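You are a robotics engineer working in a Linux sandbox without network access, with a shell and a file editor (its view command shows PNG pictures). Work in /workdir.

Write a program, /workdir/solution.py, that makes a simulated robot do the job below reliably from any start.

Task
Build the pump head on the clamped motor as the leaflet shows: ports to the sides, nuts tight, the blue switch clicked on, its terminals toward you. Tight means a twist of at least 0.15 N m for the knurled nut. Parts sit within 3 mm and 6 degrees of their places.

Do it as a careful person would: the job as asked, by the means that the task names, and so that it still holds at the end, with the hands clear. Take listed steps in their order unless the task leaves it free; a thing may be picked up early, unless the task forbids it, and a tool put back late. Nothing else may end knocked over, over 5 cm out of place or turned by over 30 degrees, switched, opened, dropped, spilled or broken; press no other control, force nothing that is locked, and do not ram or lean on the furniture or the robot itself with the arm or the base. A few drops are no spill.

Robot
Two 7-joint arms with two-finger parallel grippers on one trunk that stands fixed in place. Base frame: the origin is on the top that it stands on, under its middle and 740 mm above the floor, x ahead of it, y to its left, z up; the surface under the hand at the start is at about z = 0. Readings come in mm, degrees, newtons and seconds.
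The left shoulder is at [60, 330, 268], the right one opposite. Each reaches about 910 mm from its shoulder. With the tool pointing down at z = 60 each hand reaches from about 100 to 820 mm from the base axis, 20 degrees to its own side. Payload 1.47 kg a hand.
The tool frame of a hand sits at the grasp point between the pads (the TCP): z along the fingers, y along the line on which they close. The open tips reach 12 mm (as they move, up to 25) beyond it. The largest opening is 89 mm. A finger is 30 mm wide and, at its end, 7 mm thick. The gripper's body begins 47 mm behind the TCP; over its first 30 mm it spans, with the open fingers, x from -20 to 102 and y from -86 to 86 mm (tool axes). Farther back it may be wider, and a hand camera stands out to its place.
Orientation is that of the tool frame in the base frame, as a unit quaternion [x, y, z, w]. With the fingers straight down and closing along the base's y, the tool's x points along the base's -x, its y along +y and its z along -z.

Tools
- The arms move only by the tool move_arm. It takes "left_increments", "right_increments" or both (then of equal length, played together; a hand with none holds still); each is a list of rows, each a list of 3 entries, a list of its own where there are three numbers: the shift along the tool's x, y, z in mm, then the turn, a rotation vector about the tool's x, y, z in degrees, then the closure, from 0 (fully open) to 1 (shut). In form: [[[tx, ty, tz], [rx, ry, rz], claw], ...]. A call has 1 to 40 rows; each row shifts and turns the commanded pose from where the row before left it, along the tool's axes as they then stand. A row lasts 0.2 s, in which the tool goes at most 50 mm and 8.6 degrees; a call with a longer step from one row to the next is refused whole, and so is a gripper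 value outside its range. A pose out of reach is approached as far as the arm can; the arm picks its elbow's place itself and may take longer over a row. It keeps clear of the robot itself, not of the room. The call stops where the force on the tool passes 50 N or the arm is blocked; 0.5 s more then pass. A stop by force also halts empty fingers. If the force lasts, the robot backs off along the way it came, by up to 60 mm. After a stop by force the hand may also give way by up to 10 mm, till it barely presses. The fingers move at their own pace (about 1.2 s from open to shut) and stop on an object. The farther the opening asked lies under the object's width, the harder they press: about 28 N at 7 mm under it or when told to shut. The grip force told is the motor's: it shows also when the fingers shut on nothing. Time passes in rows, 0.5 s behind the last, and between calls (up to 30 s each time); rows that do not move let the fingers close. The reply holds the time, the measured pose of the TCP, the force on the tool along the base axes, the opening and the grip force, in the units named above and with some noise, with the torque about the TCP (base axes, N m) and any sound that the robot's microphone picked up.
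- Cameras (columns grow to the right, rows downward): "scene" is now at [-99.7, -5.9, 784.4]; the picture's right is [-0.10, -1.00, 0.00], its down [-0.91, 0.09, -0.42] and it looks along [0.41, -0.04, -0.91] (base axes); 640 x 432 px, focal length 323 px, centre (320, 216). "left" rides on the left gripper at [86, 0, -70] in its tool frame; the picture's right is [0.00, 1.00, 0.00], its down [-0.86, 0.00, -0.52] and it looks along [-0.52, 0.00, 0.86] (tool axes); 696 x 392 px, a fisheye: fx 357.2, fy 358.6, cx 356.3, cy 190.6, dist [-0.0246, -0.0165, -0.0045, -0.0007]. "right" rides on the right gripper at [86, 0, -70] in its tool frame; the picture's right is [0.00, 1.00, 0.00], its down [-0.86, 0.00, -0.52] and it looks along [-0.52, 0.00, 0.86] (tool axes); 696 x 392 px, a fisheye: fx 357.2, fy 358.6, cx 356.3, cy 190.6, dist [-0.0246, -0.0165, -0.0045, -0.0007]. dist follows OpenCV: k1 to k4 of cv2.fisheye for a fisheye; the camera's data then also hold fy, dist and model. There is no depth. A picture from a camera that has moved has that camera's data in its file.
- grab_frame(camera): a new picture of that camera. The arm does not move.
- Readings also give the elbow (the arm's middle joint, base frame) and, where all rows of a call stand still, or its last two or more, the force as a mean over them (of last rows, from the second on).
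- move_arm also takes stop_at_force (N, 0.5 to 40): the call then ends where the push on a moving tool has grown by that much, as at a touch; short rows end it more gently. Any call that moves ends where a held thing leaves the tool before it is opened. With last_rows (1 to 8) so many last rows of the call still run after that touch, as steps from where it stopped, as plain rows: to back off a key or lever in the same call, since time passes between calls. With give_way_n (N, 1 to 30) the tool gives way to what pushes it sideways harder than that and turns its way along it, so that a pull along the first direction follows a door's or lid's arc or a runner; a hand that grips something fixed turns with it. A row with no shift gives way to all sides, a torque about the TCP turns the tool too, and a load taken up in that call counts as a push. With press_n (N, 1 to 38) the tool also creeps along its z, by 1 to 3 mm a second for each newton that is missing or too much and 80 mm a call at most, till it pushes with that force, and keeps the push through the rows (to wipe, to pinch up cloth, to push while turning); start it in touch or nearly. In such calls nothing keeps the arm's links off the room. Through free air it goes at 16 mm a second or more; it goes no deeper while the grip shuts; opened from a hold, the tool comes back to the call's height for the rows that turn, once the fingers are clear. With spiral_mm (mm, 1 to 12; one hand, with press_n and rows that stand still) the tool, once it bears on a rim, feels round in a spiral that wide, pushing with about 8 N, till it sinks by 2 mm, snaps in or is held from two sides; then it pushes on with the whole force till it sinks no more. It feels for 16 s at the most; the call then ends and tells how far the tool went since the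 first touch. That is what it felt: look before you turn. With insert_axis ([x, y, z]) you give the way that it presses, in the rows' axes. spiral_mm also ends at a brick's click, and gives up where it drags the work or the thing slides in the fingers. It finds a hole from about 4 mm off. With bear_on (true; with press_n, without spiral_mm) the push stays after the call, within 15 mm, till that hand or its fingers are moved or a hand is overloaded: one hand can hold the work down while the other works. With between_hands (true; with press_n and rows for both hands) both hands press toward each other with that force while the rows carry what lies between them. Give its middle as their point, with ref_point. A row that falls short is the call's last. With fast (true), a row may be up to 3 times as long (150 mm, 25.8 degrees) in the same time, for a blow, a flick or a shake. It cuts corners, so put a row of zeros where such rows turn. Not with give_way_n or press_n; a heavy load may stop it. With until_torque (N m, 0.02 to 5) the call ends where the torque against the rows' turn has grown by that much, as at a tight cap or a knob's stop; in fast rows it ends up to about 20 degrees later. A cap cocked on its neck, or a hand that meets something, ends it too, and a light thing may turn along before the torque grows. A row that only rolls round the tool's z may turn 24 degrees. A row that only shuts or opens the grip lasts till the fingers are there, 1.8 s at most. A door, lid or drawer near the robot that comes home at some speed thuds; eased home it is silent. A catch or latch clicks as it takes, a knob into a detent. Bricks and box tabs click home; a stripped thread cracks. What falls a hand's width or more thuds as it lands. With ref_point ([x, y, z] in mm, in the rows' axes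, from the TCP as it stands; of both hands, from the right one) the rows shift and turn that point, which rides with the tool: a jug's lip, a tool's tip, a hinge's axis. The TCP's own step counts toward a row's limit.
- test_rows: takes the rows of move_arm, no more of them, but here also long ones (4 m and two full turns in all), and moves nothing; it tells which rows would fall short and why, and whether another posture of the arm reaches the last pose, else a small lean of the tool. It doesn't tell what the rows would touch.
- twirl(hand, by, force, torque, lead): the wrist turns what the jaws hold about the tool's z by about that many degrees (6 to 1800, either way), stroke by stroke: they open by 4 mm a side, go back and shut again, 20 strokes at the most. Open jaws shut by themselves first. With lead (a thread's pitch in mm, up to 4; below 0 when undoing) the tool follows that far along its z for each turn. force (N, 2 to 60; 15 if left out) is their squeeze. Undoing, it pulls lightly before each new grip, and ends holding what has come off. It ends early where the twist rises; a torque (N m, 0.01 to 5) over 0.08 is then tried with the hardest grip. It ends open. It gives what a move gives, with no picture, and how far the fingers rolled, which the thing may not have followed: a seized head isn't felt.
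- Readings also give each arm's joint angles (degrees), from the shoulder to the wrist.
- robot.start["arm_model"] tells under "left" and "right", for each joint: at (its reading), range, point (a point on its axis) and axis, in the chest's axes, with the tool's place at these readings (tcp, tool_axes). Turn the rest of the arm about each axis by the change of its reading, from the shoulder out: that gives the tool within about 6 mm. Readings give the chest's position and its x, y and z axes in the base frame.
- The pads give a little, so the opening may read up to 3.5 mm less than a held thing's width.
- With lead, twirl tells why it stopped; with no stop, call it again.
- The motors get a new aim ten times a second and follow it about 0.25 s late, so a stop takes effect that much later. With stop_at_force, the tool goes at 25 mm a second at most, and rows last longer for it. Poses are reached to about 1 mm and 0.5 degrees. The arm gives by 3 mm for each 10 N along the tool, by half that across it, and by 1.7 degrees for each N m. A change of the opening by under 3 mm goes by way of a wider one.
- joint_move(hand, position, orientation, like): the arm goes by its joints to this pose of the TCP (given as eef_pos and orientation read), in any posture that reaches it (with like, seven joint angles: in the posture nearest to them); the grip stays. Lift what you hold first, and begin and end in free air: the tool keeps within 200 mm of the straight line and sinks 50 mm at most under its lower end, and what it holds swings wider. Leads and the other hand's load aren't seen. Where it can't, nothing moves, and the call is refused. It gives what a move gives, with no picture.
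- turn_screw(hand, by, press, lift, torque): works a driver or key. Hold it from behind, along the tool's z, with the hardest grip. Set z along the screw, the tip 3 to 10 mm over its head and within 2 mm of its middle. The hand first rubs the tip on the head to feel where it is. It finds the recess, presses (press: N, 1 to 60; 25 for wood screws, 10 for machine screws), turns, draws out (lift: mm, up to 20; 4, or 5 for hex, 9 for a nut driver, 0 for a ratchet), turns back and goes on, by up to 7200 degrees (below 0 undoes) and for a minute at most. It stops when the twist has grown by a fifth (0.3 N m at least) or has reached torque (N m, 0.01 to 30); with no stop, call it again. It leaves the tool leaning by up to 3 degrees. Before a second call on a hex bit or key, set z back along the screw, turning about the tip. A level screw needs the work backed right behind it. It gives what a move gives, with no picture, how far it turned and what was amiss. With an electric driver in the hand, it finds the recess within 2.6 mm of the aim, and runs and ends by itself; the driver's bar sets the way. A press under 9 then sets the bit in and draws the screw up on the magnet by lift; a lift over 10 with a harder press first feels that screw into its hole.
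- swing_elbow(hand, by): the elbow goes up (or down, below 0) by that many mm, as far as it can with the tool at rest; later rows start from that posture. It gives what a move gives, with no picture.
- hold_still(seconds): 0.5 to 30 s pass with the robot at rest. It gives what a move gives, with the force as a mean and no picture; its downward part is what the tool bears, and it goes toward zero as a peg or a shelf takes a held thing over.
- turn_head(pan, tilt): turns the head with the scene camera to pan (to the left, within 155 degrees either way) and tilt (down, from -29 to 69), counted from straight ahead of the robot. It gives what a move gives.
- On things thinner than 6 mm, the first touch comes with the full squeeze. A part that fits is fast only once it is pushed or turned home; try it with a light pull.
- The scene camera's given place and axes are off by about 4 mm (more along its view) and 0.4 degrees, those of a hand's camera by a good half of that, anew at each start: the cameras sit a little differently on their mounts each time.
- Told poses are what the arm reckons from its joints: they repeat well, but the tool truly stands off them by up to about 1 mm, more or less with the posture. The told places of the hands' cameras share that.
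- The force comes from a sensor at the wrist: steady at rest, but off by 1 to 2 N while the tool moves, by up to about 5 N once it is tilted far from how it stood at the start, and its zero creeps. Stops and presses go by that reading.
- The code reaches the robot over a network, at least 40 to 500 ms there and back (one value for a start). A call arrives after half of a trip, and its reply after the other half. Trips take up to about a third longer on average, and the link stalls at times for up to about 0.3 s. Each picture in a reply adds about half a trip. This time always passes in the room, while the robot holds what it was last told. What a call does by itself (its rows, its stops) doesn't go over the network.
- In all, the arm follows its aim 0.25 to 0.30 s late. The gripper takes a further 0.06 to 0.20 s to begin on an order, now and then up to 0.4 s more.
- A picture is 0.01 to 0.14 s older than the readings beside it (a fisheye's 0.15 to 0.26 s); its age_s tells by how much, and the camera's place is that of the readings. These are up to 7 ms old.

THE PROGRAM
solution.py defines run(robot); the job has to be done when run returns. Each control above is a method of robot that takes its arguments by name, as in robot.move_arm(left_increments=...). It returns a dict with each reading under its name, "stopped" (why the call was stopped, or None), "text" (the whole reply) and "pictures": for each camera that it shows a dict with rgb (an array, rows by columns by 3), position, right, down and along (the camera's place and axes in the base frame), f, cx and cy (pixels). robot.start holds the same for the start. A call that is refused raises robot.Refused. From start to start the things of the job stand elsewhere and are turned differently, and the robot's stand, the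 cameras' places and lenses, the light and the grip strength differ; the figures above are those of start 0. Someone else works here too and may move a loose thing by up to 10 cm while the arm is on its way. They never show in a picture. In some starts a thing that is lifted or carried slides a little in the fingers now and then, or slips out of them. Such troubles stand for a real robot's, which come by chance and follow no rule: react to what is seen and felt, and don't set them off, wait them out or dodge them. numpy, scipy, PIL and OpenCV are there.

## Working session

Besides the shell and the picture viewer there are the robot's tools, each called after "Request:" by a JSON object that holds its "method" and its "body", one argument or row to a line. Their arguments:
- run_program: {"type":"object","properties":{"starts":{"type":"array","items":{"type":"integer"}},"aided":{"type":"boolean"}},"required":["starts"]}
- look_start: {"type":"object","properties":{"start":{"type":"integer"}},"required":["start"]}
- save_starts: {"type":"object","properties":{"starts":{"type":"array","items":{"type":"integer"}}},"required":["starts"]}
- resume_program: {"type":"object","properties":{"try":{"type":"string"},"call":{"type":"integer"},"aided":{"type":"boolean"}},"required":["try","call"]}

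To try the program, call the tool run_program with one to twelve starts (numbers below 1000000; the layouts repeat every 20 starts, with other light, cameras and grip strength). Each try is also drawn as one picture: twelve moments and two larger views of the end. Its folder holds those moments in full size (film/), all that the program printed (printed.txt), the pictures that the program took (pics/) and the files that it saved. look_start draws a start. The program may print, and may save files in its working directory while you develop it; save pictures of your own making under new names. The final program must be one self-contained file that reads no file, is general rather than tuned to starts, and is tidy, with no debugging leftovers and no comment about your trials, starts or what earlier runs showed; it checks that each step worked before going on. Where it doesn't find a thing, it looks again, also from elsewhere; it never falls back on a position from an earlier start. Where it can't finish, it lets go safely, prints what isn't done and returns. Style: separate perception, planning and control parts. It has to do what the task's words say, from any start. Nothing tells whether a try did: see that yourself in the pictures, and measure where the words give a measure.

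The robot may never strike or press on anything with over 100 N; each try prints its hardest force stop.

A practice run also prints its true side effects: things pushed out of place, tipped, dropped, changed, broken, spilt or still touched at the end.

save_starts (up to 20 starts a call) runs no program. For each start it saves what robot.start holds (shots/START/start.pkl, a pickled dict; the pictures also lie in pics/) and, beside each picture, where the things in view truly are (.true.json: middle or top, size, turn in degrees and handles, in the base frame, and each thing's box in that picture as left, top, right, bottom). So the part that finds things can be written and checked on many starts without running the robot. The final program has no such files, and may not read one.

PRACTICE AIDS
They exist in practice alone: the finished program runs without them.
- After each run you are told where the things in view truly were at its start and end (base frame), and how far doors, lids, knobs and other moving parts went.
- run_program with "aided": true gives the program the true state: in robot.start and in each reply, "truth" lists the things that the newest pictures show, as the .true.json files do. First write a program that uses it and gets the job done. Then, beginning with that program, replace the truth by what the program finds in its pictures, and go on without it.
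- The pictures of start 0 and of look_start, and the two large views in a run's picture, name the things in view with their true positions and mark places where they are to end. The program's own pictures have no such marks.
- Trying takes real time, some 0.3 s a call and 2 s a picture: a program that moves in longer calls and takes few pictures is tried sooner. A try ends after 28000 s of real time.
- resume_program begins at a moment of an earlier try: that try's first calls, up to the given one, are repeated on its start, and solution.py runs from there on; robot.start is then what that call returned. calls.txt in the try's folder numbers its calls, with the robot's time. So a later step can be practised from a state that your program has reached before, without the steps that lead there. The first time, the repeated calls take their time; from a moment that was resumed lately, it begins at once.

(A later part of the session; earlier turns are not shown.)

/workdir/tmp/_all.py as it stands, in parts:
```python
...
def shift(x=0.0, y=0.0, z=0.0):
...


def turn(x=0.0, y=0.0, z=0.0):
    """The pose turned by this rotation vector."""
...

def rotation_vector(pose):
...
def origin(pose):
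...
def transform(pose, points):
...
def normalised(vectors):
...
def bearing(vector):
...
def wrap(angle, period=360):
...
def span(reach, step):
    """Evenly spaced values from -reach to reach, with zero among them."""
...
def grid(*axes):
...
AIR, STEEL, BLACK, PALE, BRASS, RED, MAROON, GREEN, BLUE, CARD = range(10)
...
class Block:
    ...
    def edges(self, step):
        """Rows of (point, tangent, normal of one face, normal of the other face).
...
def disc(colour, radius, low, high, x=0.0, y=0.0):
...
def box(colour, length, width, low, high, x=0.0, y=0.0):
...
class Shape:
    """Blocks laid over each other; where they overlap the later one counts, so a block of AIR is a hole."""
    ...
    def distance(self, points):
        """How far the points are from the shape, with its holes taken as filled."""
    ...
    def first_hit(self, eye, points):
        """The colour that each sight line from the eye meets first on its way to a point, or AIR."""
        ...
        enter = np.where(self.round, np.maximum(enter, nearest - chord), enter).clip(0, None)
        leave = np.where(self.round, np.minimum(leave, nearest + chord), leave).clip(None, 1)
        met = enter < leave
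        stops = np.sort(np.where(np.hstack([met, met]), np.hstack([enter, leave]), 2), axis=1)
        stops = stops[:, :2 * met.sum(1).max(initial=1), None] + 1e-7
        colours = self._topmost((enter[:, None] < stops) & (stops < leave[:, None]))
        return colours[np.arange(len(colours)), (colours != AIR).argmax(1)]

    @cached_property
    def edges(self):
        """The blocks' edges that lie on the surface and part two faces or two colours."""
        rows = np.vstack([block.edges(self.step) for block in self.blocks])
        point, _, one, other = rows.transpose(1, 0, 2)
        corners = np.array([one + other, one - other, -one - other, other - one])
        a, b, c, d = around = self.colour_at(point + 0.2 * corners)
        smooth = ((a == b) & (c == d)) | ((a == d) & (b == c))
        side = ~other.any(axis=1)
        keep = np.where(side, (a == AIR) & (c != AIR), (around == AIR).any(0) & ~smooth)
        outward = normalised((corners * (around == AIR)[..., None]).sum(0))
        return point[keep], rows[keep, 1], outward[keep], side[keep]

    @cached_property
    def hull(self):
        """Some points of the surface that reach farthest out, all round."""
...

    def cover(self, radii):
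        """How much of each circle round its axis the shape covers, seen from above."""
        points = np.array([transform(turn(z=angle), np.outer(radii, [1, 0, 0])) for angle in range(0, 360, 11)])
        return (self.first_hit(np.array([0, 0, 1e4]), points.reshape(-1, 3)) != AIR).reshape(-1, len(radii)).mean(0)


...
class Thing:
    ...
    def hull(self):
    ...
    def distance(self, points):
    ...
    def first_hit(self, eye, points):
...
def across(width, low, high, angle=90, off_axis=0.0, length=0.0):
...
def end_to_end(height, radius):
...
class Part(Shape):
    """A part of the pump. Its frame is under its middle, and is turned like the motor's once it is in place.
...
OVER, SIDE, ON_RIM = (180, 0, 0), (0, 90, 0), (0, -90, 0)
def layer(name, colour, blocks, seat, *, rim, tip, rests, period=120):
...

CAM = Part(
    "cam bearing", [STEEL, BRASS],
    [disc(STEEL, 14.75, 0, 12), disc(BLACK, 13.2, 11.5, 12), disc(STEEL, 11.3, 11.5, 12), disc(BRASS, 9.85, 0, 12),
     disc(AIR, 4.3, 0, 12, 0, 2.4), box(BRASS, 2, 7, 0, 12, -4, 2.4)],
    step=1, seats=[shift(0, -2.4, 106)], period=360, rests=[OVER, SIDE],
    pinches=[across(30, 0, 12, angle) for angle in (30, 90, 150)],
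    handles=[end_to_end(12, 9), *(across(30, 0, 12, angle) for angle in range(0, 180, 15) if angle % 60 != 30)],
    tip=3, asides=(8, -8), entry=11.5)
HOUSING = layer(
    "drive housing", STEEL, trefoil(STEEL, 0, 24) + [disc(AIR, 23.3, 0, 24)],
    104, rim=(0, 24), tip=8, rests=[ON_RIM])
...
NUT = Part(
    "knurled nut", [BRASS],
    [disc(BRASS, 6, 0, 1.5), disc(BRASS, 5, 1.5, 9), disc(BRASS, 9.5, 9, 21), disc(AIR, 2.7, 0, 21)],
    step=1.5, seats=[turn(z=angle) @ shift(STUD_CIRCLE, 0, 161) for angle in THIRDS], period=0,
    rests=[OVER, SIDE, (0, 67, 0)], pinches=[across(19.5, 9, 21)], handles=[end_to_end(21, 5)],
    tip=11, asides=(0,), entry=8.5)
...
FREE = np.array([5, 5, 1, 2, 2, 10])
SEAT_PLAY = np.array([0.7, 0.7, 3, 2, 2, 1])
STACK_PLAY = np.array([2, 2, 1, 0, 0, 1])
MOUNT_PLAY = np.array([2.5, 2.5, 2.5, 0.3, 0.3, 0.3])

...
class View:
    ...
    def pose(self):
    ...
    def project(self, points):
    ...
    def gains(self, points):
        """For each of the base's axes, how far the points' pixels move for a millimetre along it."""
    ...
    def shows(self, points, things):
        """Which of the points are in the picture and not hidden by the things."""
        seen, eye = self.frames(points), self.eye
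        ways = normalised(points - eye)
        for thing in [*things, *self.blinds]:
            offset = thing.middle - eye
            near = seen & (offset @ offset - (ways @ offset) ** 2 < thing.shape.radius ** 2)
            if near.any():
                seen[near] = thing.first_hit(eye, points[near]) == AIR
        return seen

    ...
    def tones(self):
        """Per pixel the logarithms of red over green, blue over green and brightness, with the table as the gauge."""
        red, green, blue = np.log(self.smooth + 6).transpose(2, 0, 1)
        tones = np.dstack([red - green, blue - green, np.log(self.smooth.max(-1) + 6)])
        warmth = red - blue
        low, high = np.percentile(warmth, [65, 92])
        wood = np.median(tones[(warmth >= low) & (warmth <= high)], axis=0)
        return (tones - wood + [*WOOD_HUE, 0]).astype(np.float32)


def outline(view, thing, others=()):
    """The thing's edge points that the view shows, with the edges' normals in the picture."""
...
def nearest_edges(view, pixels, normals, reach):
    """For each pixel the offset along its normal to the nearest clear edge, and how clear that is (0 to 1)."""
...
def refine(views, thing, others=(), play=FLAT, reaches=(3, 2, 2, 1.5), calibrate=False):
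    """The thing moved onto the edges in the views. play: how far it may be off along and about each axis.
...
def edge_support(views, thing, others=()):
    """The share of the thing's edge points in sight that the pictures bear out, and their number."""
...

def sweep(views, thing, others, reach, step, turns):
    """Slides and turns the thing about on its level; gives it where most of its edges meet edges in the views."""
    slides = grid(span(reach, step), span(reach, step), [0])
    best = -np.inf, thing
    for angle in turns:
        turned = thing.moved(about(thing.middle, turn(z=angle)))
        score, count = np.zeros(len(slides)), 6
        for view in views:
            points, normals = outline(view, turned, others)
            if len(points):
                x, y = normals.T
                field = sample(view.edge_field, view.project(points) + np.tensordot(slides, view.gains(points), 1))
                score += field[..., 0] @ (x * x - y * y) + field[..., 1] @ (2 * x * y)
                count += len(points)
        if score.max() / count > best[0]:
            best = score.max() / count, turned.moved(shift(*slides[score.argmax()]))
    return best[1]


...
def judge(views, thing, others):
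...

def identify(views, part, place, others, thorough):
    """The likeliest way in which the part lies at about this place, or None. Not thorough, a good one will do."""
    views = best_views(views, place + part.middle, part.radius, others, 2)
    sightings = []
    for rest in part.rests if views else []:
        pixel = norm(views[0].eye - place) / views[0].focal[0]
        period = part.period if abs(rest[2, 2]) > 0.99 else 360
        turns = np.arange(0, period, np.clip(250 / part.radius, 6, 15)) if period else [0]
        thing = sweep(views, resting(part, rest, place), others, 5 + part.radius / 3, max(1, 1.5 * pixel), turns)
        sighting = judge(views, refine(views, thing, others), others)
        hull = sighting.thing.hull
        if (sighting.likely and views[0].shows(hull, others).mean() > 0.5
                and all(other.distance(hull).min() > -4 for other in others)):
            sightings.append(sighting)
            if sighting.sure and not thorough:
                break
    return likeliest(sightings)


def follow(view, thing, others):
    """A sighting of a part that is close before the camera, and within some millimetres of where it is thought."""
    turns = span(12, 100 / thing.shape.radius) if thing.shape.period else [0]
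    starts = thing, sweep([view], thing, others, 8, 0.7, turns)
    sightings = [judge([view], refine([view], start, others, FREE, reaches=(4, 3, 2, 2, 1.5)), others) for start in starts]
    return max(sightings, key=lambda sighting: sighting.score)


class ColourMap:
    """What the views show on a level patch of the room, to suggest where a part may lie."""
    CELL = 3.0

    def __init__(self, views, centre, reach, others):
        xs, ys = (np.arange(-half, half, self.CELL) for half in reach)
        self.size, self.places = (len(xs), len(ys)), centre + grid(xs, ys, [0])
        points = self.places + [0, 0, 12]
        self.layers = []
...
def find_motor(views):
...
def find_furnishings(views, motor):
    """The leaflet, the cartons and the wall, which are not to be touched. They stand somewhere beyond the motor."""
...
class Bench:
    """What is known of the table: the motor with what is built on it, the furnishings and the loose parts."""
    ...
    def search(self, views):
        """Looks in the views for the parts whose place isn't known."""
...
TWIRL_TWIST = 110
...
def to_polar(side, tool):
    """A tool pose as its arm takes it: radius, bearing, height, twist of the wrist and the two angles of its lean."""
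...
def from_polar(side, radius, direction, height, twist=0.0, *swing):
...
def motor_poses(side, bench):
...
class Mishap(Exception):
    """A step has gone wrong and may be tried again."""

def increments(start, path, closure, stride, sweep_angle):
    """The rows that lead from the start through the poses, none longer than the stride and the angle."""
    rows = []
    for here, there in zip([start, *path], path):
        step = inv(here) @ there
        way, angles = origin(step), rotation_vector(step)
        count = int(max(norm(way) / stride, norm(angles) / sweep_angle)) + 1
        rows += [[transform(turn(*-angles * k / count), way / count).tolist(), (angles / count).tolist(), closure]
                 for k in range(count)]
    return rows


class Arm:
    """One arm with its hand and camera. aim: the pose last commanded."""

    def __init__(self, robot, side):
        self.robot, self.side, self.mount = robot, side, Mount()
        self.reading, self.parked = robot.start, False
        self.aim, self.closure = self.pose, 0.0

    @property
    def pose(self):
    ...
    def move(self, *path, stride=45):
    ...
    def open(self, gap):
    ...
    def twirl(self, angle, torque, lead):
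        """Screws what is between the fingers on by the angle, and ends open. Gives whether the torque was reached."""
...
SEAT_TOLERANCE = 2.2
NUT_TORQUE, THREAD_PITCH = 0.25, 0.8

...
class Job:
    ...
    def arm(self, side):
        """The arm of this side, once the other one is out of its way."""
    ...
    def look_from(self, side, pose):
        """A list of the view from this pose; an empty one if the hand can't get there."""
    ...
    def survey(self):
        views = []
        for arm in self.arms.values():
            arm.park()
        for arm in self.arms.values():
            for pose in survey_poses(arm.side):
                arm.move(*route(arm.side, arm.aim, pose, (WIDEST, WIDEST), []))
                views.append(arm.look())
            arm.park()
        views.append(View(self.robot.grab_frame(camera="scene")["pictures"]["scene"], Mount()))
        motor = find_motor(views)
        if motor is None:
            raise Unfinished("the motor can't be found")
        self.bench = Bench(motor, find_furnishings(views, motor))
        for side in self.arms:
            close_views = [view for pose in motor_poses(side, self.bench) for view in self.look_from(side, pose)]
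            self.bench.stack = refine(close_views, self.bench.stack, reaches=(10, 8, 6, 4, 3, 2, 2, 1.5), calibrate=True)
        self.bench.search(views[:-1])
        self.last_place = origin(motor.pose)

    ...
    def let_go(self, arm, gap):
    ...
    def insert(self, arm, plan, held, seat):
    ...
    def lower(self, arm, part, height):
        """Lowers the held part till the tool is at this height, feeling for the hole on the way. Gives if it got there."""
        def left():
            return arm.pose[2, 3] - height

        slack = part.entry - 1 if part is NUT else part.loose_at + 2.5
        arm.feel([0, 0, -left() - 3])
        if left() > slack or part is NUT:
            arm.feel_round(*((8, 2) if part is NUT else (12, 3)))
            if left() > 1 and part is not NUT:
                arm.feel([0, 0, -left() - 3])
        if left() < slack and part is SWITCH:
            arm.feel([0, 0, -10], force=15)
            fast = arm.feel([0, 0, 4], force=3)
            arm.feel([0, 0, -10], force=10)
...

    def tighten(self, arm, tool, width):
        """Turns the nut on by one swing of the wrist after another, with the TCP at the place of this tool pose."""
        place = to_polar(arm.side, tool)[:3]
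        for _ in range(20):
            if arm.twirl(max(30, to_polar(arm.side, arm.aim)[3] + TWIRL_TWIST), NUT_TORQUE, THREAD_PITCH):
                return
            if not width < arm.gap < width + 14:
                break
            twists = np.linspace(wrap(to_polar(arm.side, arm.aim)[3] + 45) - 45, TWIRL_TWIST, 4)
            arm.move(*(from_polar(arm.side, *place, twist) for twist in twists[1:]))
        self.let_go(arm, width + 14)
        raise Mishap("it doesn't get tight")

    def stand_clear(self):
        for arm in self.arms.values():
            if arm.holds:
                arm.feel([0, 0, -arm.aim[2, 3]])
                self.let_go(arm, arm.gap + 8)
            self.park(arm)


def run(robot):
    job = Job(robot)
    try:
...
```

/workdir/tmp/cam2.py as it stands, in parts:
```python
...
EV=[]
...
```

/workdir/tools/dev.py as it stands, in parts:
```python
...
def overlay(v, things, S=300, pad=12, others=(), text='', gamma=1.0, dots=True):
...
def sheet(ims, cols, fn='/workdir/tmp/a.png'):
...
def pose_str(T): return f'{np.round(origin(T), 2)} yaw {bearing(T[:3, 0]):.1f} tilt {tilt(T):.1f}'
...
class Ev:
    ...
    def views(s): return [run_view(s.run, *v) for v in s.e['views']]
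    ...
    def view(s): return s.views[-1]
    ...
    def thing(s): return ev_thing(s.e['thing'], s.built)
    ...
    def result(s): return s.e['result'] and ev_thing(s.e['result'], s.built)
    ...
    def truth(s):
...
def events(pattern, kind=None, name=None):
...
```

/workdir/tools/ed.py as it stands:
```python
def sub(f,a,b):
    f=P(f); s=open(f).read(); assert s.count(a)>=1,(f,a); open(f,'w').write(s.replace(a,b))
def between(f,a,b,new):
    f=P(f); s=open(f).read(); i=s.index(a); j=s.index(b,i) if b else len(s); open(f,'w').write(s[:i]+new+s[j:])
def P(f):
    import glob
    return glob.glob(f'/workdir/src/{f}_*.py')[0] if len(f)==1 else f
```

View /workdir/tmp/a.png

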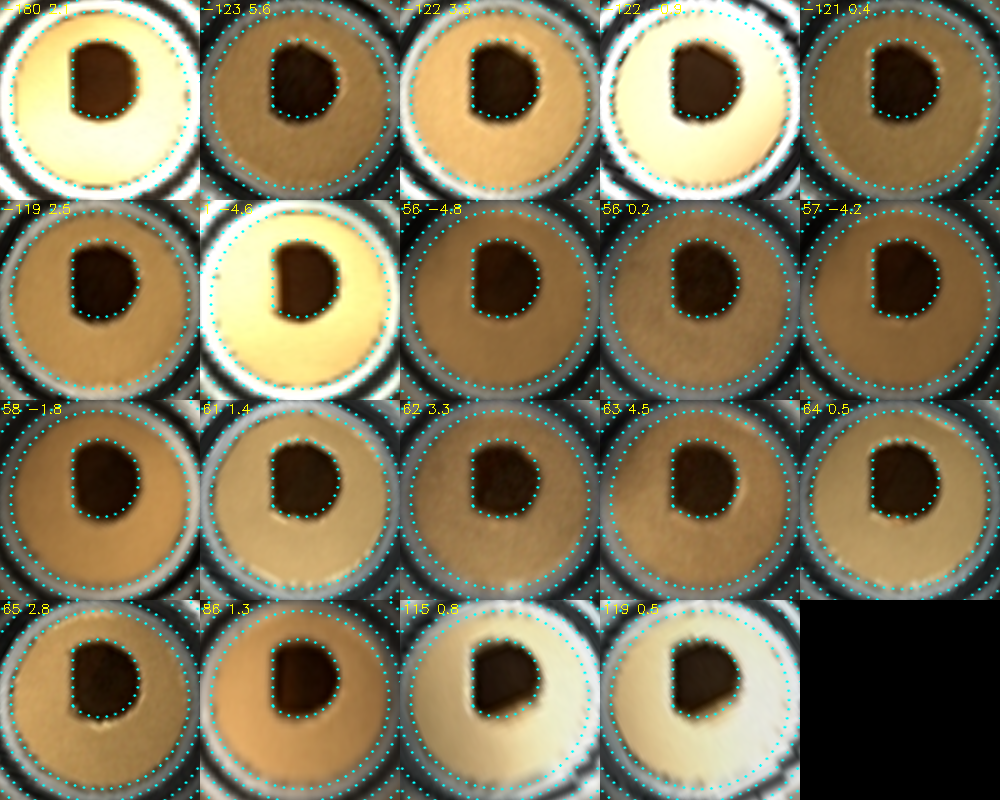

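```bash
cd /workdir; cat > tmp/cam3.py <<'E'
import sys; sys.path.insert(0,'/workdir/tmp')
from cam2 import *
def mk(p):
    ecc,rh,fl,rb,ri,rs,ro,dz=p
    return Shape([disc(STEEL, ro, 0, 12), disc(BLACK, rs, 11.5, 12), disc(STEEL, ri, 11.5, 12), disc(BRASS, rb, 0, 12),
     disc(AIR, rh, 0, 12, 0, ecc), box(BRASS, 2, 7, 0, 12, -fl-1, ecc)],0.7)
def hole(p):
    s=mk(p); e=s.edges; k=norm(e[0][:,:2],axis=1)<8; s.hull; s.edges=tuple(a[k] for a in e); return s
G=[r for r in EV if r[1].stage=='grip']; I=[r for r in EV if r[1].stage!='grip']
def resid(p):
    s=mk(p); acc={}
    for b,E,T,err,eye in G:
        t=refine([E.view],Thing(s,T.pose),E.others,FREE*[1,1,1,1,1,0.03])
        pts,n=outline(E.view,t,E.others); px=E.view.project(pts); off,cl=nearest_edges(E.view,px,n,2.5); L=transform(inv(t.pose),pts)
        g=(E.view.gains(pts)*n).sum(-1).T@t.pose[:3,:3]; r=norm(L[:,:2],axis=1); h=L[:,:2]-[0,p[0]]; top=(L[:,2]>11.9)&(cl>.5)
        flat=(abs(L[:,0]+p[2])<.01)&(r<8)
        for k,m,d in [('rh',(r<8)&~flat,normalised(h)),('ecc',(r<8)&~flat&(abs(h[:,1])>3),np.array([[0,1.]])),('fl',flat,np.array([[-1.,0]]))]+[(k,abs(r-v)<.01,normalised(L[:,:2])) for k,v in zip(('rb','ri','rs','ro'),p[3:])]:
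            m=m&top
            if m.any(): acc.setdefault(k,[]).append(np.mean((off/((g[:,:2]*d).sum(1)+1e-9))[m]))
    return {k:(round(float(np.median(v)),2),round(float(np.std(v)),2)) for k,v in acc.items()}
def yaws(p,rows):
    s,h=mk(p),hole(p); o=[]
    for b,E,T,err,eye in rows:
        t=refine([E.view],Thing(s,E.result.pose),E.others,FREE); u=refine([E.view],Thing(h,t.pose),E.others,np.array([1,1,0,0,0,20]),reaches=(2,2,1.5,1.5))
        o.append([wrap(bearing(x.pose[:,0])-bearing(T.pose[:,0])) for x in (t,u)])
    o=np.array(o); return f'mean {o.mean(0)} rms {np.sqrt((o**2).mean(0))} max {abs(o).max(0)} both {np.sqrt((o.mean(1)**2).mean()):.2f}'
p=np.array([2.4,4.3,3,9.85,11.3,13.2,14.75,0])
for it in range(4):
    r=resid(p); print(p,r); print('  grip',yaws(p,G)); print('  iden',yaws(p,I))
    p[:7]+=[r[k][0] for k in ('ecc','rh','fl','rb','ri','rs','ro')]
E
OMP_NUM_THREADS=1 python3 tmp/cam3.py
```

```text
[ 2.4   4.3   3.    9.85 11.3  13.2  14.75  0.  ] {'rh': (0.02, 0.08), 'ecc': (-0.3, 0.22), 'fl': (0.08, 0.17), 'rb': (-0.05, 0.13), 'ri': (0.01, 0.04), 'rs': (0.01, 0.05), 'ro': (0.08, 0.09)}
  grip mean [-0.14  0.16] rms [2.82 1.67] max [4.93 3.17] both 1.69
  iden mean [-1.07  0.22] rms [2.45 1.81] max [6.05 3.68] both 1.92
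[ 2.1   4.32  3.08  9.8  11.31 13.21 14.83  0.  ] {'rh': (-0.0, 0.07), 'ecc': (-0.06, 0.19), 'fl': (0.01, 0.17), 'rb': (-0.02, 0.12), 'ri': (-0.0, 0.04), 'rs': (0.01, 0.05), 'ro': (0.07, 0.09)}
  grip mean [-0.86  0.05] rms [2.55 1.55] max [4.52 3.08] both 1.58
  iden mean [-1.65 -0.05] rms [2.61 2.14] max [5.49 4.67] both 2.11
[ 2.04  4.32  3.09  9.78 11.31 13.22 14.9   0.  ] {'rh': (0.01, 0.08), 'ecc': (-0.0, 0.18), 'fl': (0.01, 0.17), 'rb': (0.0, 0.11), 'ri': (0.02, 0.05), 'rs': (0.02, 0.04), 'ro': (0.02, 0.09)}
  grip mean [-0.83  0.09] rms [2.51 1.55] max [4.39 3.13] both 1.55
  iden mean [-1.66 -0.01] rms [2.66 2.23] max [5.61 4.68] both 2.16
[ 2.04  4.33  3.1   9.78 11.33 13.24 14.92  0.  ] {'rh': (0.0, 0.08), 'ecc': (-0.0, 0.18), 'fl': (0.01, 0.17), 'rb': (0.0, 0.11), 'ri': (0.01, 0.05), 'rs': (0.02, 0.04), 'ro': (0.02, 0.09)}
  grip mean [-0.85  0.08] rms [2.5  1.52] max [4.41 3.14] both 1.54
  iden mean [-1.64 -0.06] rms [2.62 2.22] max [5.93 4.86] both 2.14
```

```bash
cd /workdir; python3 - <<'E'
exec(open('/workdir/tools/ed.py').read())
between('b','CAM = Part(','HOUSING = layer(','''CAM = Part(
    "cam bearing", [STEEL, BRASS],
    [disc(STEEL, 14.9, 0, 12), disc(BLACK, 13.25, 11.5, 12), disc(STEEL, 11.3, 11.5, 12), disc(BRASS, 9.8, 0, 12),
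     disc(AIR, 4.3, 0, 12, 0, 2), box(BRASS, 2, 7, 0, 12, -4.1, 2)],
    step=1, seats=[shift(0, -2, 106)], period=360, rests=[OVER, SIDE],
    pinches=[across(30, 0, 12, angle) for angle in (30, 90, 150)],
    handles=[end_to_end(12, 9), *(across(30, 0, 12, angle) for angle in range(0, 180, 15) if angle % 60 != 30)],
    tip=3, asides=(8, -8), entry=11.5)
CAM_BORE = Shape([disc(BLACK, 4.3, 11.85, 12.1, 0, 2), box(AIR, 2, 7, 11.85, 12.1, -4.1, 2)], step=0.5)
''')
between('d','def follow(','class ColourMap','''def turned_by_bore(view, cam, expected, others):
    """The cam turned as the flat in its bore shows it, or as expected if something stands before the bore."""
    bore = Thing(CAM_BORE, cam.pose)
    if view.shows(bore.hull + 0.5 * (bore.hull - bore.hull.mean(0)), [cam, *others]).all():
        expected = refine([view], bore, others, BORE_PLAY, reaches=(3, 2, 2, 1.5, 1.5))
    return Thing(CAM, cam.pose @ turn(z=bearing((inv(cam.pose) @ expected.pose)[:, 0])))


def follow(view, thing, others):
    """A sighting of a part that is close before the camera, and within some millimetres of where it is thought."""
    turns = span(12, 100 / thing.shape.radius) if thing.shape.period else [0]
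    fits = [refine([view], start, others, FREE, reaches=(4, 3, 2, 2, 1.5))
            for start in (thing, sweep([view], thing, others, 8, 0.7, turns))]
    if thing.shape is CAM:
        fits = [turned_by_bore(view, fit, thing, others) for fit in fits]
    return max((judge([view], fit, others) for fit in fits), key=lambda sighting: sighting.score)


''')
sub('d','[cam, *others]).all()','others).all()')
sub('c','SEAT_PLAY =','BORE_PLAY = np.array([1, 1, 0, 0, 0, 20])\nSEAT_PLAY =')
sub('c','MOUNT_PLAY = np.array([2.5, 2.5, 2.5,','MOUNT_PLAY = np.array([2.5, 2.5, 4,')
E
cat > tmp/cam4.py <<'E'
import sys; sys.path.insert(0,'/workdir/tools')
from dev import *
R={'grip':[],'hover':[]}
for E in events('01[78]*',('follow',),'cam'):
    if not E.truth or not E.result or E.stage=='seated' or E.truth['tilt']>15: continue
    s=follow(E.view,E.thing,E.others); f=lambda t:round(wrap(bearing(t.pose[:,0])-E.truth['yaw']-90),1)
    R[E.stage].append(f'{f(E.thing)}>{f(s.thing)}')
print(R)
E
OMP_NUM_THREADS=1 python3 tmp/cam4.py
```

```text
{'grip': ['-3.8>1.5', '2.9>-1.2', '2.8>0.9', '-5.5>-0.1', '3.7>-5.1', '-2.1>0.1', '-1.8>-1.6', '3.7>-0.6', '-2.5>-0.6', '-0.8>2.7', '0.4>1.2', '1.3>-1.9', '1.2>1.2', '-2.2>-0.1', '-0.0>-5.4', '-1.5>0.9', '-2.2>-0.6', '-3.1>-2.6', '-2.2>-0.8'], 'hover': ['-0.3>-2.6', '139.2>139.3', '4.2>-1.5', '-0.6>-0.6', '2.5>-1.3', '0.9>-0.5', '0.1>0.1', '3.4>-3.2', '-2.1>1.2', '2.0>2.0', '-4.0>-4.0', '2.3>1.1', '6.3>1.1', '-1.4>-1.4', '-4.7>3.8', '1.0>1.0', '5.4>5.4']}
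```

```bash
cd /workdir; python3 - <<'E'
exec(open('/workdir/tools/ed.py').read())
between('b','CAM_BORE = ','HOUSING = layer(','CAM_BORE = CAM.core(8)\n')
sub('b','''    def cover(self, radii):''','''    def core(self, radius):
        """The same shape, known only by its edges within this radius of its axis."""
        core = Shape(self.blocks, self.step / 2)
        inside = norm(core.edges[0][:, :2], axis=1) < radius
        core.edges = tuple(values[inside] for values in core.edges)
        return core

    def cover(self, radii):''')
sub('d','''    bore = Thing(CAM_BORE, cam.pose)
    if view.shows(bore.hull + 0.5 * (bore.hull - bore.hull.mean(0)), others).all():
        expected = refine([view], bore, others, BORE_PLAY, reaches=(3, 2, 2, 1.5, 1.5))''','''    if view.shows(transform(cam.pose, grid(span(6, 3), 2 + span(6, 3), [12])), others).all():
        expected = refine([view], Thing(CAM_BORE, cam.pose), others, BORE_PLAY, reaches=(2, 2, 1.5, 1.5))''')
E
OMP_NUM_THREADS=1 python3 tmp/cam4.py
```

```text
{'grip': ['-3.8>2.2', '2.9>-1.6', '2.8>1.4', '-5.5>-0.1', '3.7>-6.5', '-2.1>-0.0', '-1.8>-1.7', '3.7>-0.7', '-2.5>-0.4', '-0.8>2.5', '0.4>1.2', '1.3>1.2', '1.2>1.1', '-2.2>-0.1', '-0.0>-5.4', '-1.5>0.4', '-2.2>-0.0', '-3.1>-2.5', '-2.2>-0.8'], 'hover': ['-0.3>-2.2', '139.2>139.3', '4.2>-2.0', '-0.6>-0.6', '2.5>-1.2', '0.9>-0.4', '0.1>0.1', '3.4>-3.2', '-2.1>1.7', '2.0>2.0', '-4.0>-4.0', '2.3>1.0', '6.3>1.3', '-1.4>-1.4', '-4.7>4.0', '1.0>1.0', '5.4>5.4']}
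```

```bash
cd /workdir; cat > tmp/cam5.py <<'E'
import sys; sys.path.insert(0,'/workdir/tools')
from dev import *
ims=[]
for E in events('01[78]*',('follow',),'cam'):
    if E.tag not in ('017:3:131','018:3:131','018:6:141','017:10:471'): continue
    f=lambda t:round(wrap(bearing(t.pose[:,0])-E.truth['yaw']-90),1)
    fits=[refine([E.view], start, E.others, FREE, reaches=(4, 3, 2, 2, 1.5)) for start in (E.thing, sweep([E.view], E.thing, E.others, 8, 0.7, span(12,6)))]
    for t in fits:
        u=Thing(CAM_BORE,t.pose); L=[]
        for k in range(3): u=refine([E.view],u,E.others,BORE_PLAY,reaches=(2,2,1.5,1.5)); L.append(f(u))
        print(E.tag,f(t),pose_str(t.pose),L,'%.3f'%judge([E.view],t,E.others).score)
    ims.append(overlay(E.view,u,S=250,pad=8,others=E.others))
sheet(ims,4)
E
OMP_NUM_THREADS=1 python3 tmp/cam5.py
```

```text
017:10:471 1.5 [ 299.17 -153.96  122.25] yaw -0.5 tilt 1.1 [np.float64(-1.0), np.float64(-1.3), np.float64(-1.3)] 0.955
017:10:471 0.1 [ 299.2  -153.92  122.29] yaw -1.9 tilt 1.1 [np.float64(-1.2), np.float64(-1.3), np.float64(-1.4)] 0.951
017:3:131 6.9 [334.4  376.71  -0.83] yaw -16.1 tilt 3.6 [np.float64(-0.1), np.float64(-0.8), np.float64(-1.0)] 0.748
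017:3:131 -5.2 [335.63 376.42   1.1 ] yaw -28.2 tilt 0.2 [np.float64(-6.5), np.float64(-7.5), np.float64(-8.0)] 0.968
018:3:131 -3.4 [335.91 378.71   1.07] yaw -31.4 tilt 0.3 [np.float64(-5.4), np.float64(-6.2), np.float64(-6.4)] 1.043
018:3:131 -6.2 [335.91 378.7    1.07] yaw -34.2 tilt 0.3 [np.float64(-6.6), np.float64(-6.7), np.float64(-6.7)] 1.041
018:6:141 1.3 [300.92  46.69 124.94] yaw 4.3 tilt 0.6 [np.float64(4.0), np.float64(4.3), np.float64(4.3)] 0.987
018:6:141 1.7 [300.91  46.67 124.92] yaw 4.7 tilt 0.7 [np.float64(4.0), np.float64(4.3), np.float64(4.3)] 0.986
```

View /workdir/tmp/a.png

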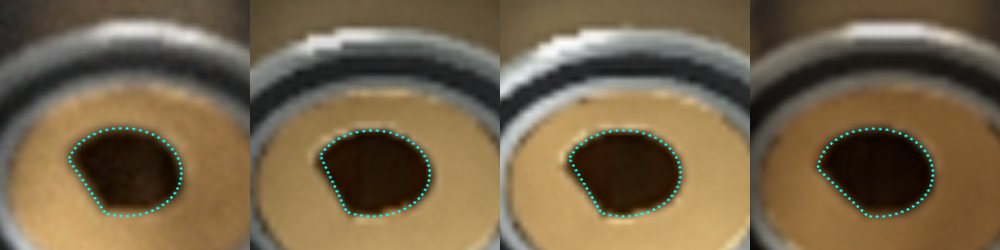

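```bash
cd /workdir; cat > tmp/cam6.py <<'E'
import sys; sys.path.insert(0,'/workdir/tools')
from dev import *
rows=[];cur=None
for E in events('01[78]*',('follow','identify'),'cam'):
    if not E.truth or not E.result or E.stage=='seated' or E.truth['tilt']>15 or not E.result.upright: continue
    f=lambda t:wrap(bearing(t.pose[:,0])-E.truth['yaw']-90)
    if E.stage=='identify': t=refine([E.view],E.result,E.others)
    else: t=max((refine([E.view], start, E.others, FREE, reaches=(4, 3, 2, 2, 1.5)) for start in (E.thing, sweep([E.view], E.thing, E.others, 8, 0.7, span(12,6)))),key=lambda t:judge([E.view],t,E.others).score)
    vis=E.view.shows(transform(t.pose, grid(span(6, 3), 2 + span(6, 3), [12])), E.others).all()
    u=refine([E.view],Thing(CAM_BORE,t.pose),E.others,BORE_PLAY,reaches=(2,2,1.5,1.5))
    m=[f(t),f(u)] if vis else [np.nan]*2
    if E.stage=='identify': cur=m
    elif E.stage=='grip': rows.append(cur+m+[np.nan]*2)
    elif abs(m[0])<30: rows[-1][4:]=m
A=np.array(rows); np.set_printoptions(precision=1); print(A)
rms=lambda x:f'{np.sqrt(np.nanmean(x**2)):.2f}/{np.nanmax(abs(x)):.1f}'
print([rms(A[:,i]) for i in range(6)])
for wb in (.4,.5,.65,.8):
  for i0 in (0,1):
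    i,g,h=[(1-wb)*A[:,k]+wb*A[:,k+1] for k in (0,2,4)]
    if not i0: i=A[:,0]
    for k in (.5,.33):
        a=i+k*(g-i); b=np.where(np.isnan(h),a,a+k*(h-a)); print(wb,i0,k,rms(a),rms(b))
E
OMP_NUM_THREADS=1 python3 tmp/cam6.py
```

```text
[[-2.7  0.5 -4.1  2.2  0.6 -2.2]
 [ 4.1  6.8  3.8 -1.6  2.9 -2.1]
 [-0.3 -0.  -1.1  1.5  1.5 -1. ]
 [-5.4 -2.2 -2.  -0.1  nan  nan]
 [ 0.4  2.1 -5.2 -6.5  2.1 -0.4]
 [-1.6  0.1  2.3 -0.   nan  nan]
 [-3.3 -3.2 -0.8 -1.7  nan  nan]
 [ 0.5  1.3 -1.5 -0.7  0.2 -3.3]
 [-3.  -1.7  0.  -0.4  nan  nan]
 [-3.9  0.  -3.7  2.5  2.6  1.7]
 [-0.4  2.2  2.2  1.2  nan  nan]
 [-1.7  0.4 -4.4  1.2  nan  nan]
 [-1.   1.1  1.7  1.1  2.1  1. ]
 [-4.7 -2.  -2.6 -0.1  nan  nan]
 [-0.1  0.5 -3.4 -5.4  1.9  1.3]
 [-3.5 -0.8 -0.9  0.4  nan  nan]
 [-2.9 -2.6 -4.5 -0.   nan  nan]
 [-3.7 -1.2 -5.2 -2.5  1.3  4. ]
 [ 0.6 -0.1  0.9 -0.8  nan  nan]]
['2.83/5.4', '2.18/6.8', '3.07/5.2', '2.33/6.5', '1.89/2.9', '2.16/4.0']
0.4 0 0.5 2.19/3.9 1.66/3.3
0.4 0 0.33 2.34/4.0 1.97/4.0
0.4 1 0.5 1.96/3.4 1.49/2.7
0.4 1 0.33 2.02/4.0 1.70/3.2
0.5 0 0.5 2.09/3.8 1.58/3.2
0.5 0 0.33 2.27/4.0 1.91/4.0
0.5 1 0.5 1.81/3.3 1.37/2.5
0.5 1 0.33 1.89/4.0 1.59/2.9
0.65 0 0.5 1.95/3.6 1.48/3.1
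0.65 0 0.33 2.17/3.9 1.83/3.9
0.65 1 0.5 1.64/3.1 1.23/2.3
0.65 1 0.33 1.73/4.0 1.43/2.6
0.8 0 0.5 1.84/3.4 1.42/2.9
0.8 0 0.33 2.08/3.8 1.76/3.8
0.8 1 0.5 1.52/2.9 1.14/2.4
0.8 1 0.33 1.62/4.0 1.31/2.7
```

```bash
cd /workdir; python3 - <<'E'
exec(open('/workdir/tools/ed.py').read())
between('d','def turned_by_bore','def follow(','')
sub('d','def identify(','''def turned_by_bore(view, cam, expected, others):
    """The cam turned halfway between what is expected and what the flat in its bore shows, where those two agree."""
    def turn_of(thing):
        return bearing((inv(cam.pose) @ thing.pose)[:, 0])

    angle = turn_of(expected)
    if cam.upright and view.shows(transform(cam.pose, grid(span(6, 3), 2 + span(6, 3), [12])), others).all():
        shown = turn_of(refine([view], Thing(CAM_BORE, cam.pose), others, BORE_PLAY, reaches=(2, 2, 1.5, 1.5)))
        angle = (angle + shown) / 2 if abs(shown - angle) < 10 else shown
    return Thing(CAM, cam.pose @ turn(z=angle))


def identify(''')
sub('d','''        sighting = judge(views, refine(views, thing, others), others)
        hull = sighting.thing.hull
        if (sighting.likely and views[0].shows(hull, others).mean() > 0.5
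                and all(other.distance(hull).min() > -4 for other in others)):''','''        thing = refine(views, thing, others)
        if part is CAM and thorough:
            thing = turned_by_bore(views[0], thing, thing, others)
        sighting = judge(views, thing, others)
        if (sighting.likely and views[0].shows(thing.hull, others).mean() > 0.5
                and all(other.distance(thing.hull).min() > -4 for other in others)):''')
sub('c','''def sweep(views''','''def calibrate_by(views, thing):
    """Corrects the mount that the views share by a thing of known shape; gives that thing as they then show it."""
    mount, trials = views[0].mount, []
    for offset in (np.zeros(3), *4 * np.eye(3)[::-1], *-4 * np.eye(3)[::-1]):
        mount.error = shift(*offset)
        fit = refine(views, thing, reaches=(*np.arange(14, 2, -1), 2, 2, 1.5), calibrate=True)
        trials.append((edge_support(views, fit)[0], fit, mount.error))
        if trials[-1][0] > 0.48:
            break
    _, fit, mount.error = max(trials, key=lambda trial: trial[0])
    return fit


def sweep(views''')
sub('c','''    @cached_property
    def smooth(self):
        return cv2.GaussianBlur(self.rgb.astype(np.float32), (0, 0), 0.7)

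    @cached_property
    def slopes(self):
        return [cv2.Scharr(self.smooth, cv2.CV_32F''','''    def smoothed(self):
        return cv2.GaussianBlur(self.rgb.astype(np.float32), (0, 0), 0.7)

    @cached_property
    def slopes(self):
        return [cv2.Scharr(self.smoothed(), cv2.CV_32F''')
sub('c','''        red, green, blue = np.log(self.smooth + 6).transpose(2, 0, 1)
        tones = np.dstack([red - green, blue - green, np.log(self.smooth.max(-1) + 6)])''','''        red, green, blue = channels = np.log(self.smoothed() + 6).transpose(2, 0, 1)
        tones = np.dstack([red - green, blue - green, channels.max(0)])''')
sub('c','''            near = seen & (offset @ offset - (ways @ offset) ** 2 < thing.shape.radius ** 2)
            if near.any():
                seen[near] = thing.first_hit(eye, points[near]) == AIR''','''            near = np.flatnonzero(seen & (offset @ offset - (ways @ offset) ** 2 < thing.shape.radius ** 2))
            for batch in (near[first:first + 1000] for first in range(0, len(near), 1000)):
                seen[batch] = thing.first_hit(eye, points[batch]) == AIR''')
sub('h','''            close_views = [view for pose in motor_poses(side, self.bench) for view in self.look_from(side, pose)]
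            self.bench.stack = refine(close_views, self.bench.stack, reaches=(10, 8, 6, 4, 3, 2, 2, 1.5), calibrate=True)
''','''            if close_views := [view for pose in motor_poses(side, self.bench) for view in self.look_from(side, pose)]:
                self.bench.stack = calibrate_by(close_views, self.bench.stack)
''')
between('g','def increments','class Arm','''def increments(start, path, closure, stride, sweep_angle):
    """The rows that lead from the start through the poses, none longer than the stride and the angle.

    A mere roll round the tool's axis may go faster.
    """
    rows = []
    for here, there in zip([start, *path], path):
        step = inv(here) @ there
        way, angles = origin(step).round(6), rotation_vector(step).round(6)
        limit = sweep_angle if way.any() or angles[:2].any() else max(sweep_angle, 18)
        count = int(max(norm(way) / stride, norm(angles) / limit)) + 1
        rows += [[transform(turn(*-angles * k / count), way / count).tolist(), (angles / count).tolist(), closure]
                 for k in range(count)]
    return rows


''')
between('h','    def tighten','    def stand_clear','''    def tighten(self, arm, tool, width):
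        """Runs the nut down and makes it tight, by swings of the wrist with the TCP at the place of this tool pose."""
        def twist():
            return to_polar(arm.side, arm.aim)[3]

        def swing(angle, torque):
            reached = arm.twirl(np.clip(twist() + TWIRL_TWIST, 30, angle), torque, THREAD_PITCH)
            if not width < arm.gap < width + 14:
                self.let_go(arm, width + 14)
                raise Mishap("it has left the fingers")
            half_way = turn(z=(twist() - TWIRL_TWIST) / 2)
            arm.move(arm.aim @ half_way, arm.aim @ half_way @ half_way,
                     from_polar(arm.side, *to_polar(arm.side, tool)[:3], TWIRL_TWIST))
            return reached

        if any(swing(2 * TWIRL_TWIST, SNUG_TORQUE) for _ in range(16)):
            reached = [swing(90, torque) for torque in FIRM_TORQUES]
            if any(reached) or any(swing(90, torque) for torque in LEAST_TORQUES):
                return
        self.let_go(arm, width + 14)
        raise Mishap("it doesn't get tight")

''')
sub('h','''NUT_TORQUE, THREAD_PITCH = 0.25, 0.8''','''THREAD_PITCH = 0.8
# In N m. The fingers slip on the knurl at about the firm torques; if they do, one of the least has to be felt.
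SNUG_TORQUE, FIRM_TORQUES, LEAST_TORQUES = 0.12, (0.2, 0.22), (0.19, 0.18, 0.17, 0.16, 0.16)''')
sub('h','''        if left() > slack or part is NUT:
''','''        if left() > slack:
''')
E
cat > tmp/mem.py <<'E'
import sys; sys.path.insert(0,'/workdir/tools')
from dev import *
import resource
mb=lambda:resource.getrusage(0).ru_maxrss//1000
EV=events('018_start6'); t0=time.time(); print(mb())
S=[E for E in EV if E.kind=='search'][0]; V=S.views
m=find_motor(V); print(mb(),time.time()-t0); f=find_furnishings(V,m); print(mb(),time.time()-t0); b=Bench(m,f)
for E in [E for E in EV if E.kind=='calib']:
    v=E.views; M=v[0].mount; print(origin(M.error),end=' ')
    for w in v: w.mount=M
    b.stack=calibrate_by(v,b.stack); print(origin(M.error),edge_support(v,b.stack),mb(),time.time()-t0); del E.views
b.search(V); print(len(b.loose),mb(),time.time()-t0)
E
OMP_NUM_THREADS=1 python3 tmp/mem.py; OMP_NUM_THREADS=1 python3 tools/t_plan.py 2>&1 | cut -c1-130
```

```text
99
244 3.234405755996704
244 3.5967390537261963
[2.18 1.54 0.  ] [2.24 1.6  0.04] (np.float64(0.5920673035168341), 4582) 274 4.568424940109253
[-1.13 -0.94 -1.59] [-1.14 -0.97 -1.6 ] (np.float64(0.5725192888899376), 4583) 274 5.535735607147217
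12 348 39.73301959037781
== 0 [200.   0.   0.] 12 views 7 views 7 17s
   cam bearing [101. -18.   6.] r REGRASP [ 312 -119    5]>[331 -79   5] 1.4s routes 20 11 0.2s
   diaphragm [167. 273.   6.] l REGRASP [120  16  20]>[273  79  20] 0.7s routes 11 23 0.0s
   knurled nut [ 237. -356.   10.] r REGRASP [182  20  10]>[281  79  10] 1.9s routes 10 15 0.0s
== 1 [300. 150.   0.] 12 views 6 views 7 15s
   drive housing [216. 282.  12.] l REGRASP [153   6  15]>[371  81  15] 0.6s routes 10 22 0.1s
   knurled nut [  75. -207.   10.] r REGRASP [129 -40  20]>[331 -79  20] 2.1s routes 20 13 0.0s
== 2 [300. 150.   0.] 12 views 6 views 7 14s
   diaphragm [148. 474.   6.] l REGRASP [172   3  10]>[288  80  10] 0.6s routes 10 16 0.0s
== 3 [300. -50.   0.] 12 views 7 views 7 14s
   cam bearing [185. 308.   6.] l REGRASP [123 -20  20]>[279 -81  20] 0.3s routes 13 15 0.0s
   knurled nut [ 190. -382.   10.] r REGRASP [144 -23  15]>[281 -79  15] 1.9s routes 9 14 0.0s
== 4 [250. 150.   0.] 12 views 6 views 6 14s
   diaphragm [ 56. 217.   6.] l REGRASP [119 -29  25]>[288 -80  25] 0.7s routes 25 23 0.4s
== 5 [300. -50.   0.] 12 views 7 views 7 14s
   check valve [ 184. -312.    9.] r REGRASP [120   0  20]>[279 -81  20] 1.4s routes 10 19 0.0s
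== 6 [300.  50.   0.] 12 views 7 views 7 15s
   drive housing [237. 316.  12.] l REGRASP [171  -8  10]>[271 -81  10] 0.6s routes 10 12 0.0s
== 7 [300. -50.   0.] 12 views 7 views 7 14s
== 8 [250. 150.   0.] 12 views 6 views 6 15s
   drive housing [247. 298.  12.] l REGRASP [197 122  -5]>[287  80  -5] 0.6s routes 17 9 0.0s
== 9 [300. -50.   0.] 12 views 7 views 7 18s
   check valve [  38. -227.    9.] r REGRASP [106   1  25]>[280  80  25] 2.0s routes 24 26 0.3s
   check valve [ 189. -434.    9.] r REGRASP [159  24  15]>[279  81  15] 1.2s routes 8 17 0.0s
   head cover [ 101. -148.   12.] l REGRASP [468 -71   0]>[270 -82   0] 1.2s routes 27 15 0.3s
   knurled nut [ 208. -293.   10.] r REGRASP [ 156 -145  -15]>[279 -81 -15] 2.1s routes 20 15 0.0s
== 10 [ 300. -150.    0.] 12 views 7 views 6 14s
== 11 [300.  50.   0.] 12 views 7 views 7 15s
   diaphragm [208. 342.   6.] l REGRASP [149 -23  15]>[273 -79  15] 0.7s routes 11 16 0.0s
   valve plate [124. 220.   6.] l REGRASP [121 -14  25]>[272 -81  25] 0.9s routes 20 19 0.1s
== 12 [300.  50.   0.] 12 views 7 views 7 17s
   diaphragm [ 92. 170.   6.] l REGRASP [167   9  10]>[288  80  10] 0.8s routes 19 27 0.1s
   check valve [ 203. -324.    9.] r REGRASP [138  15  20]>[329  81  20] 1.5s routes 11 16 0.0s
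== 13 [300.  -0.   0.] 12 views 7 views 7 16s
   drive housing [106. 195.  12.] l REGRASP [136  23  20]>[272  81  20] 0.7s routes 18 24 0.1s
   check valve [ 241. -314.    9.] r REGRASP [175 -28  15]>[279 -81  15] 1.8s routes 8 10 0.0s
   knurled nut [ 158. -359.   10.] r REGRASP [106 -12  25]>[281 -79  25] 2.0s routes 9 20 0.0s
== 14 [300.  50.   0.] 12 views 7 views 7 15s
   knurled nut [ 139. -266.   10.] r REGRASP [106  17  25]>[281  79  25] 2.4s routes 18 16 0.0s
== 15 [ 250. -100.    0.] 12 views 7 views 6 16s
   cam bearing [122. 215.   6.] l REGRASP [127 -23  20]>[279 -81  20] 0.4s routes 20 15 0.1s
   knurled nut [  78. -432.   10.] r REGRASP [108   8  25]>[281  79  25] 2.2s routes 16 24 0.0s
   knurled nut [  77. -225.   10.] r REGRASP [110  17  25]>[281  79  25] 2.1s routes 23 20 0.4s
== 16 [300.  50.   0.] 12 views 7 views 7 14s
   valve plate [214. 328.   6.] l REGRASP [147  -5  15]>[286 -82  15] 0.8s routes 9 18 0.0s
   check valve [  92. -184.    9.] r REGRASP [142  13  15]>[279  81  15] 1.3s routes 20 19 0.0s
== 17 [300.  -0.   0.] 12 views 7 views 7 14s
   head cover [ 194. -421.   12.] r REGRASP [150  31  15]>[271  81  15] 1.1s routes 9 12 0.0s
== 18 [300.  50.   0.] 12 views 7 views 7 16s
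   head cover [ 189. -430.   12.] r REGRASP [165 124 -15]>[289  79 -15] 1.1s routes 20 9 0.0s
   knurled nut [  99. -225.   10.] r REGRASP [116  26  25]>[281  79  25] 2.5s routes 23 20 0.1s
== 19 [300. 100.   0.] 12 views 7 views 7 15s
   diaphragm [102. 197.   6.] l REGRASP [146 -17  15]>[288 -79  15] 0.6s routes 20 21 0.2s
   knurled nut [ 235. -248.   10.] r REGRASP [ 194 -138   -5]>[280 -80  -5] 1.8s routes 17 17 0.0s
```

```bash
cd /workdir; cat > tmp/nutleft.py <<'E'
import glob,re,sys
for f in sorted(glob.glob(f'runs/{sys.argv[1]}*/log.txt')):
    L=open(f).read().split('\n'); out=[]
    for i,l in enumerate(L):
        if ' lower ' in l:
            j=max(k for k in range(i) if ' follow ' in L[k])
            if 'nut' not in L[j] or not any('stack d' in x for x in L[j:i]): continue
            zs=[(float(re.search(r'\[[-\d.]+, [-\d.]+, ([-\d.]+)\]',x)[1]),'as much' in x) for x in L[j:i] if ' move_arm' in x]
            left=float(l.split()[-1]); t=[z for z,s in zs if s]
            tr=re.search(r'TRUE \[(.*?)\]',L[j])
            out.append(f"{t and round(left+t[0]-zs[-1][0],1)}>{left}")
    print(f.split('/')[1],*out)
E
python3 tmp/nutleft.py 018
```

```text
018_start0 5.3>3.7 4.4>2.8 4.5>2.9
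018_start1 8.3>3.1 6.2>4.5 4.6>3.5
018_start2 3.6>0.2 8.3>2.9 8.8>3.6
018_start3 3.7>1.1 4.3>2.4 3.4>0.1
018_start4
018_start5 5.1>3.6 5.1>3.8 4.2>2.9
018_start6 4.7>1.7 5.2>2.1 4.6>2.8
018_start7 7.4>2.6 4.7>3.8
018_start8
018_start9
```

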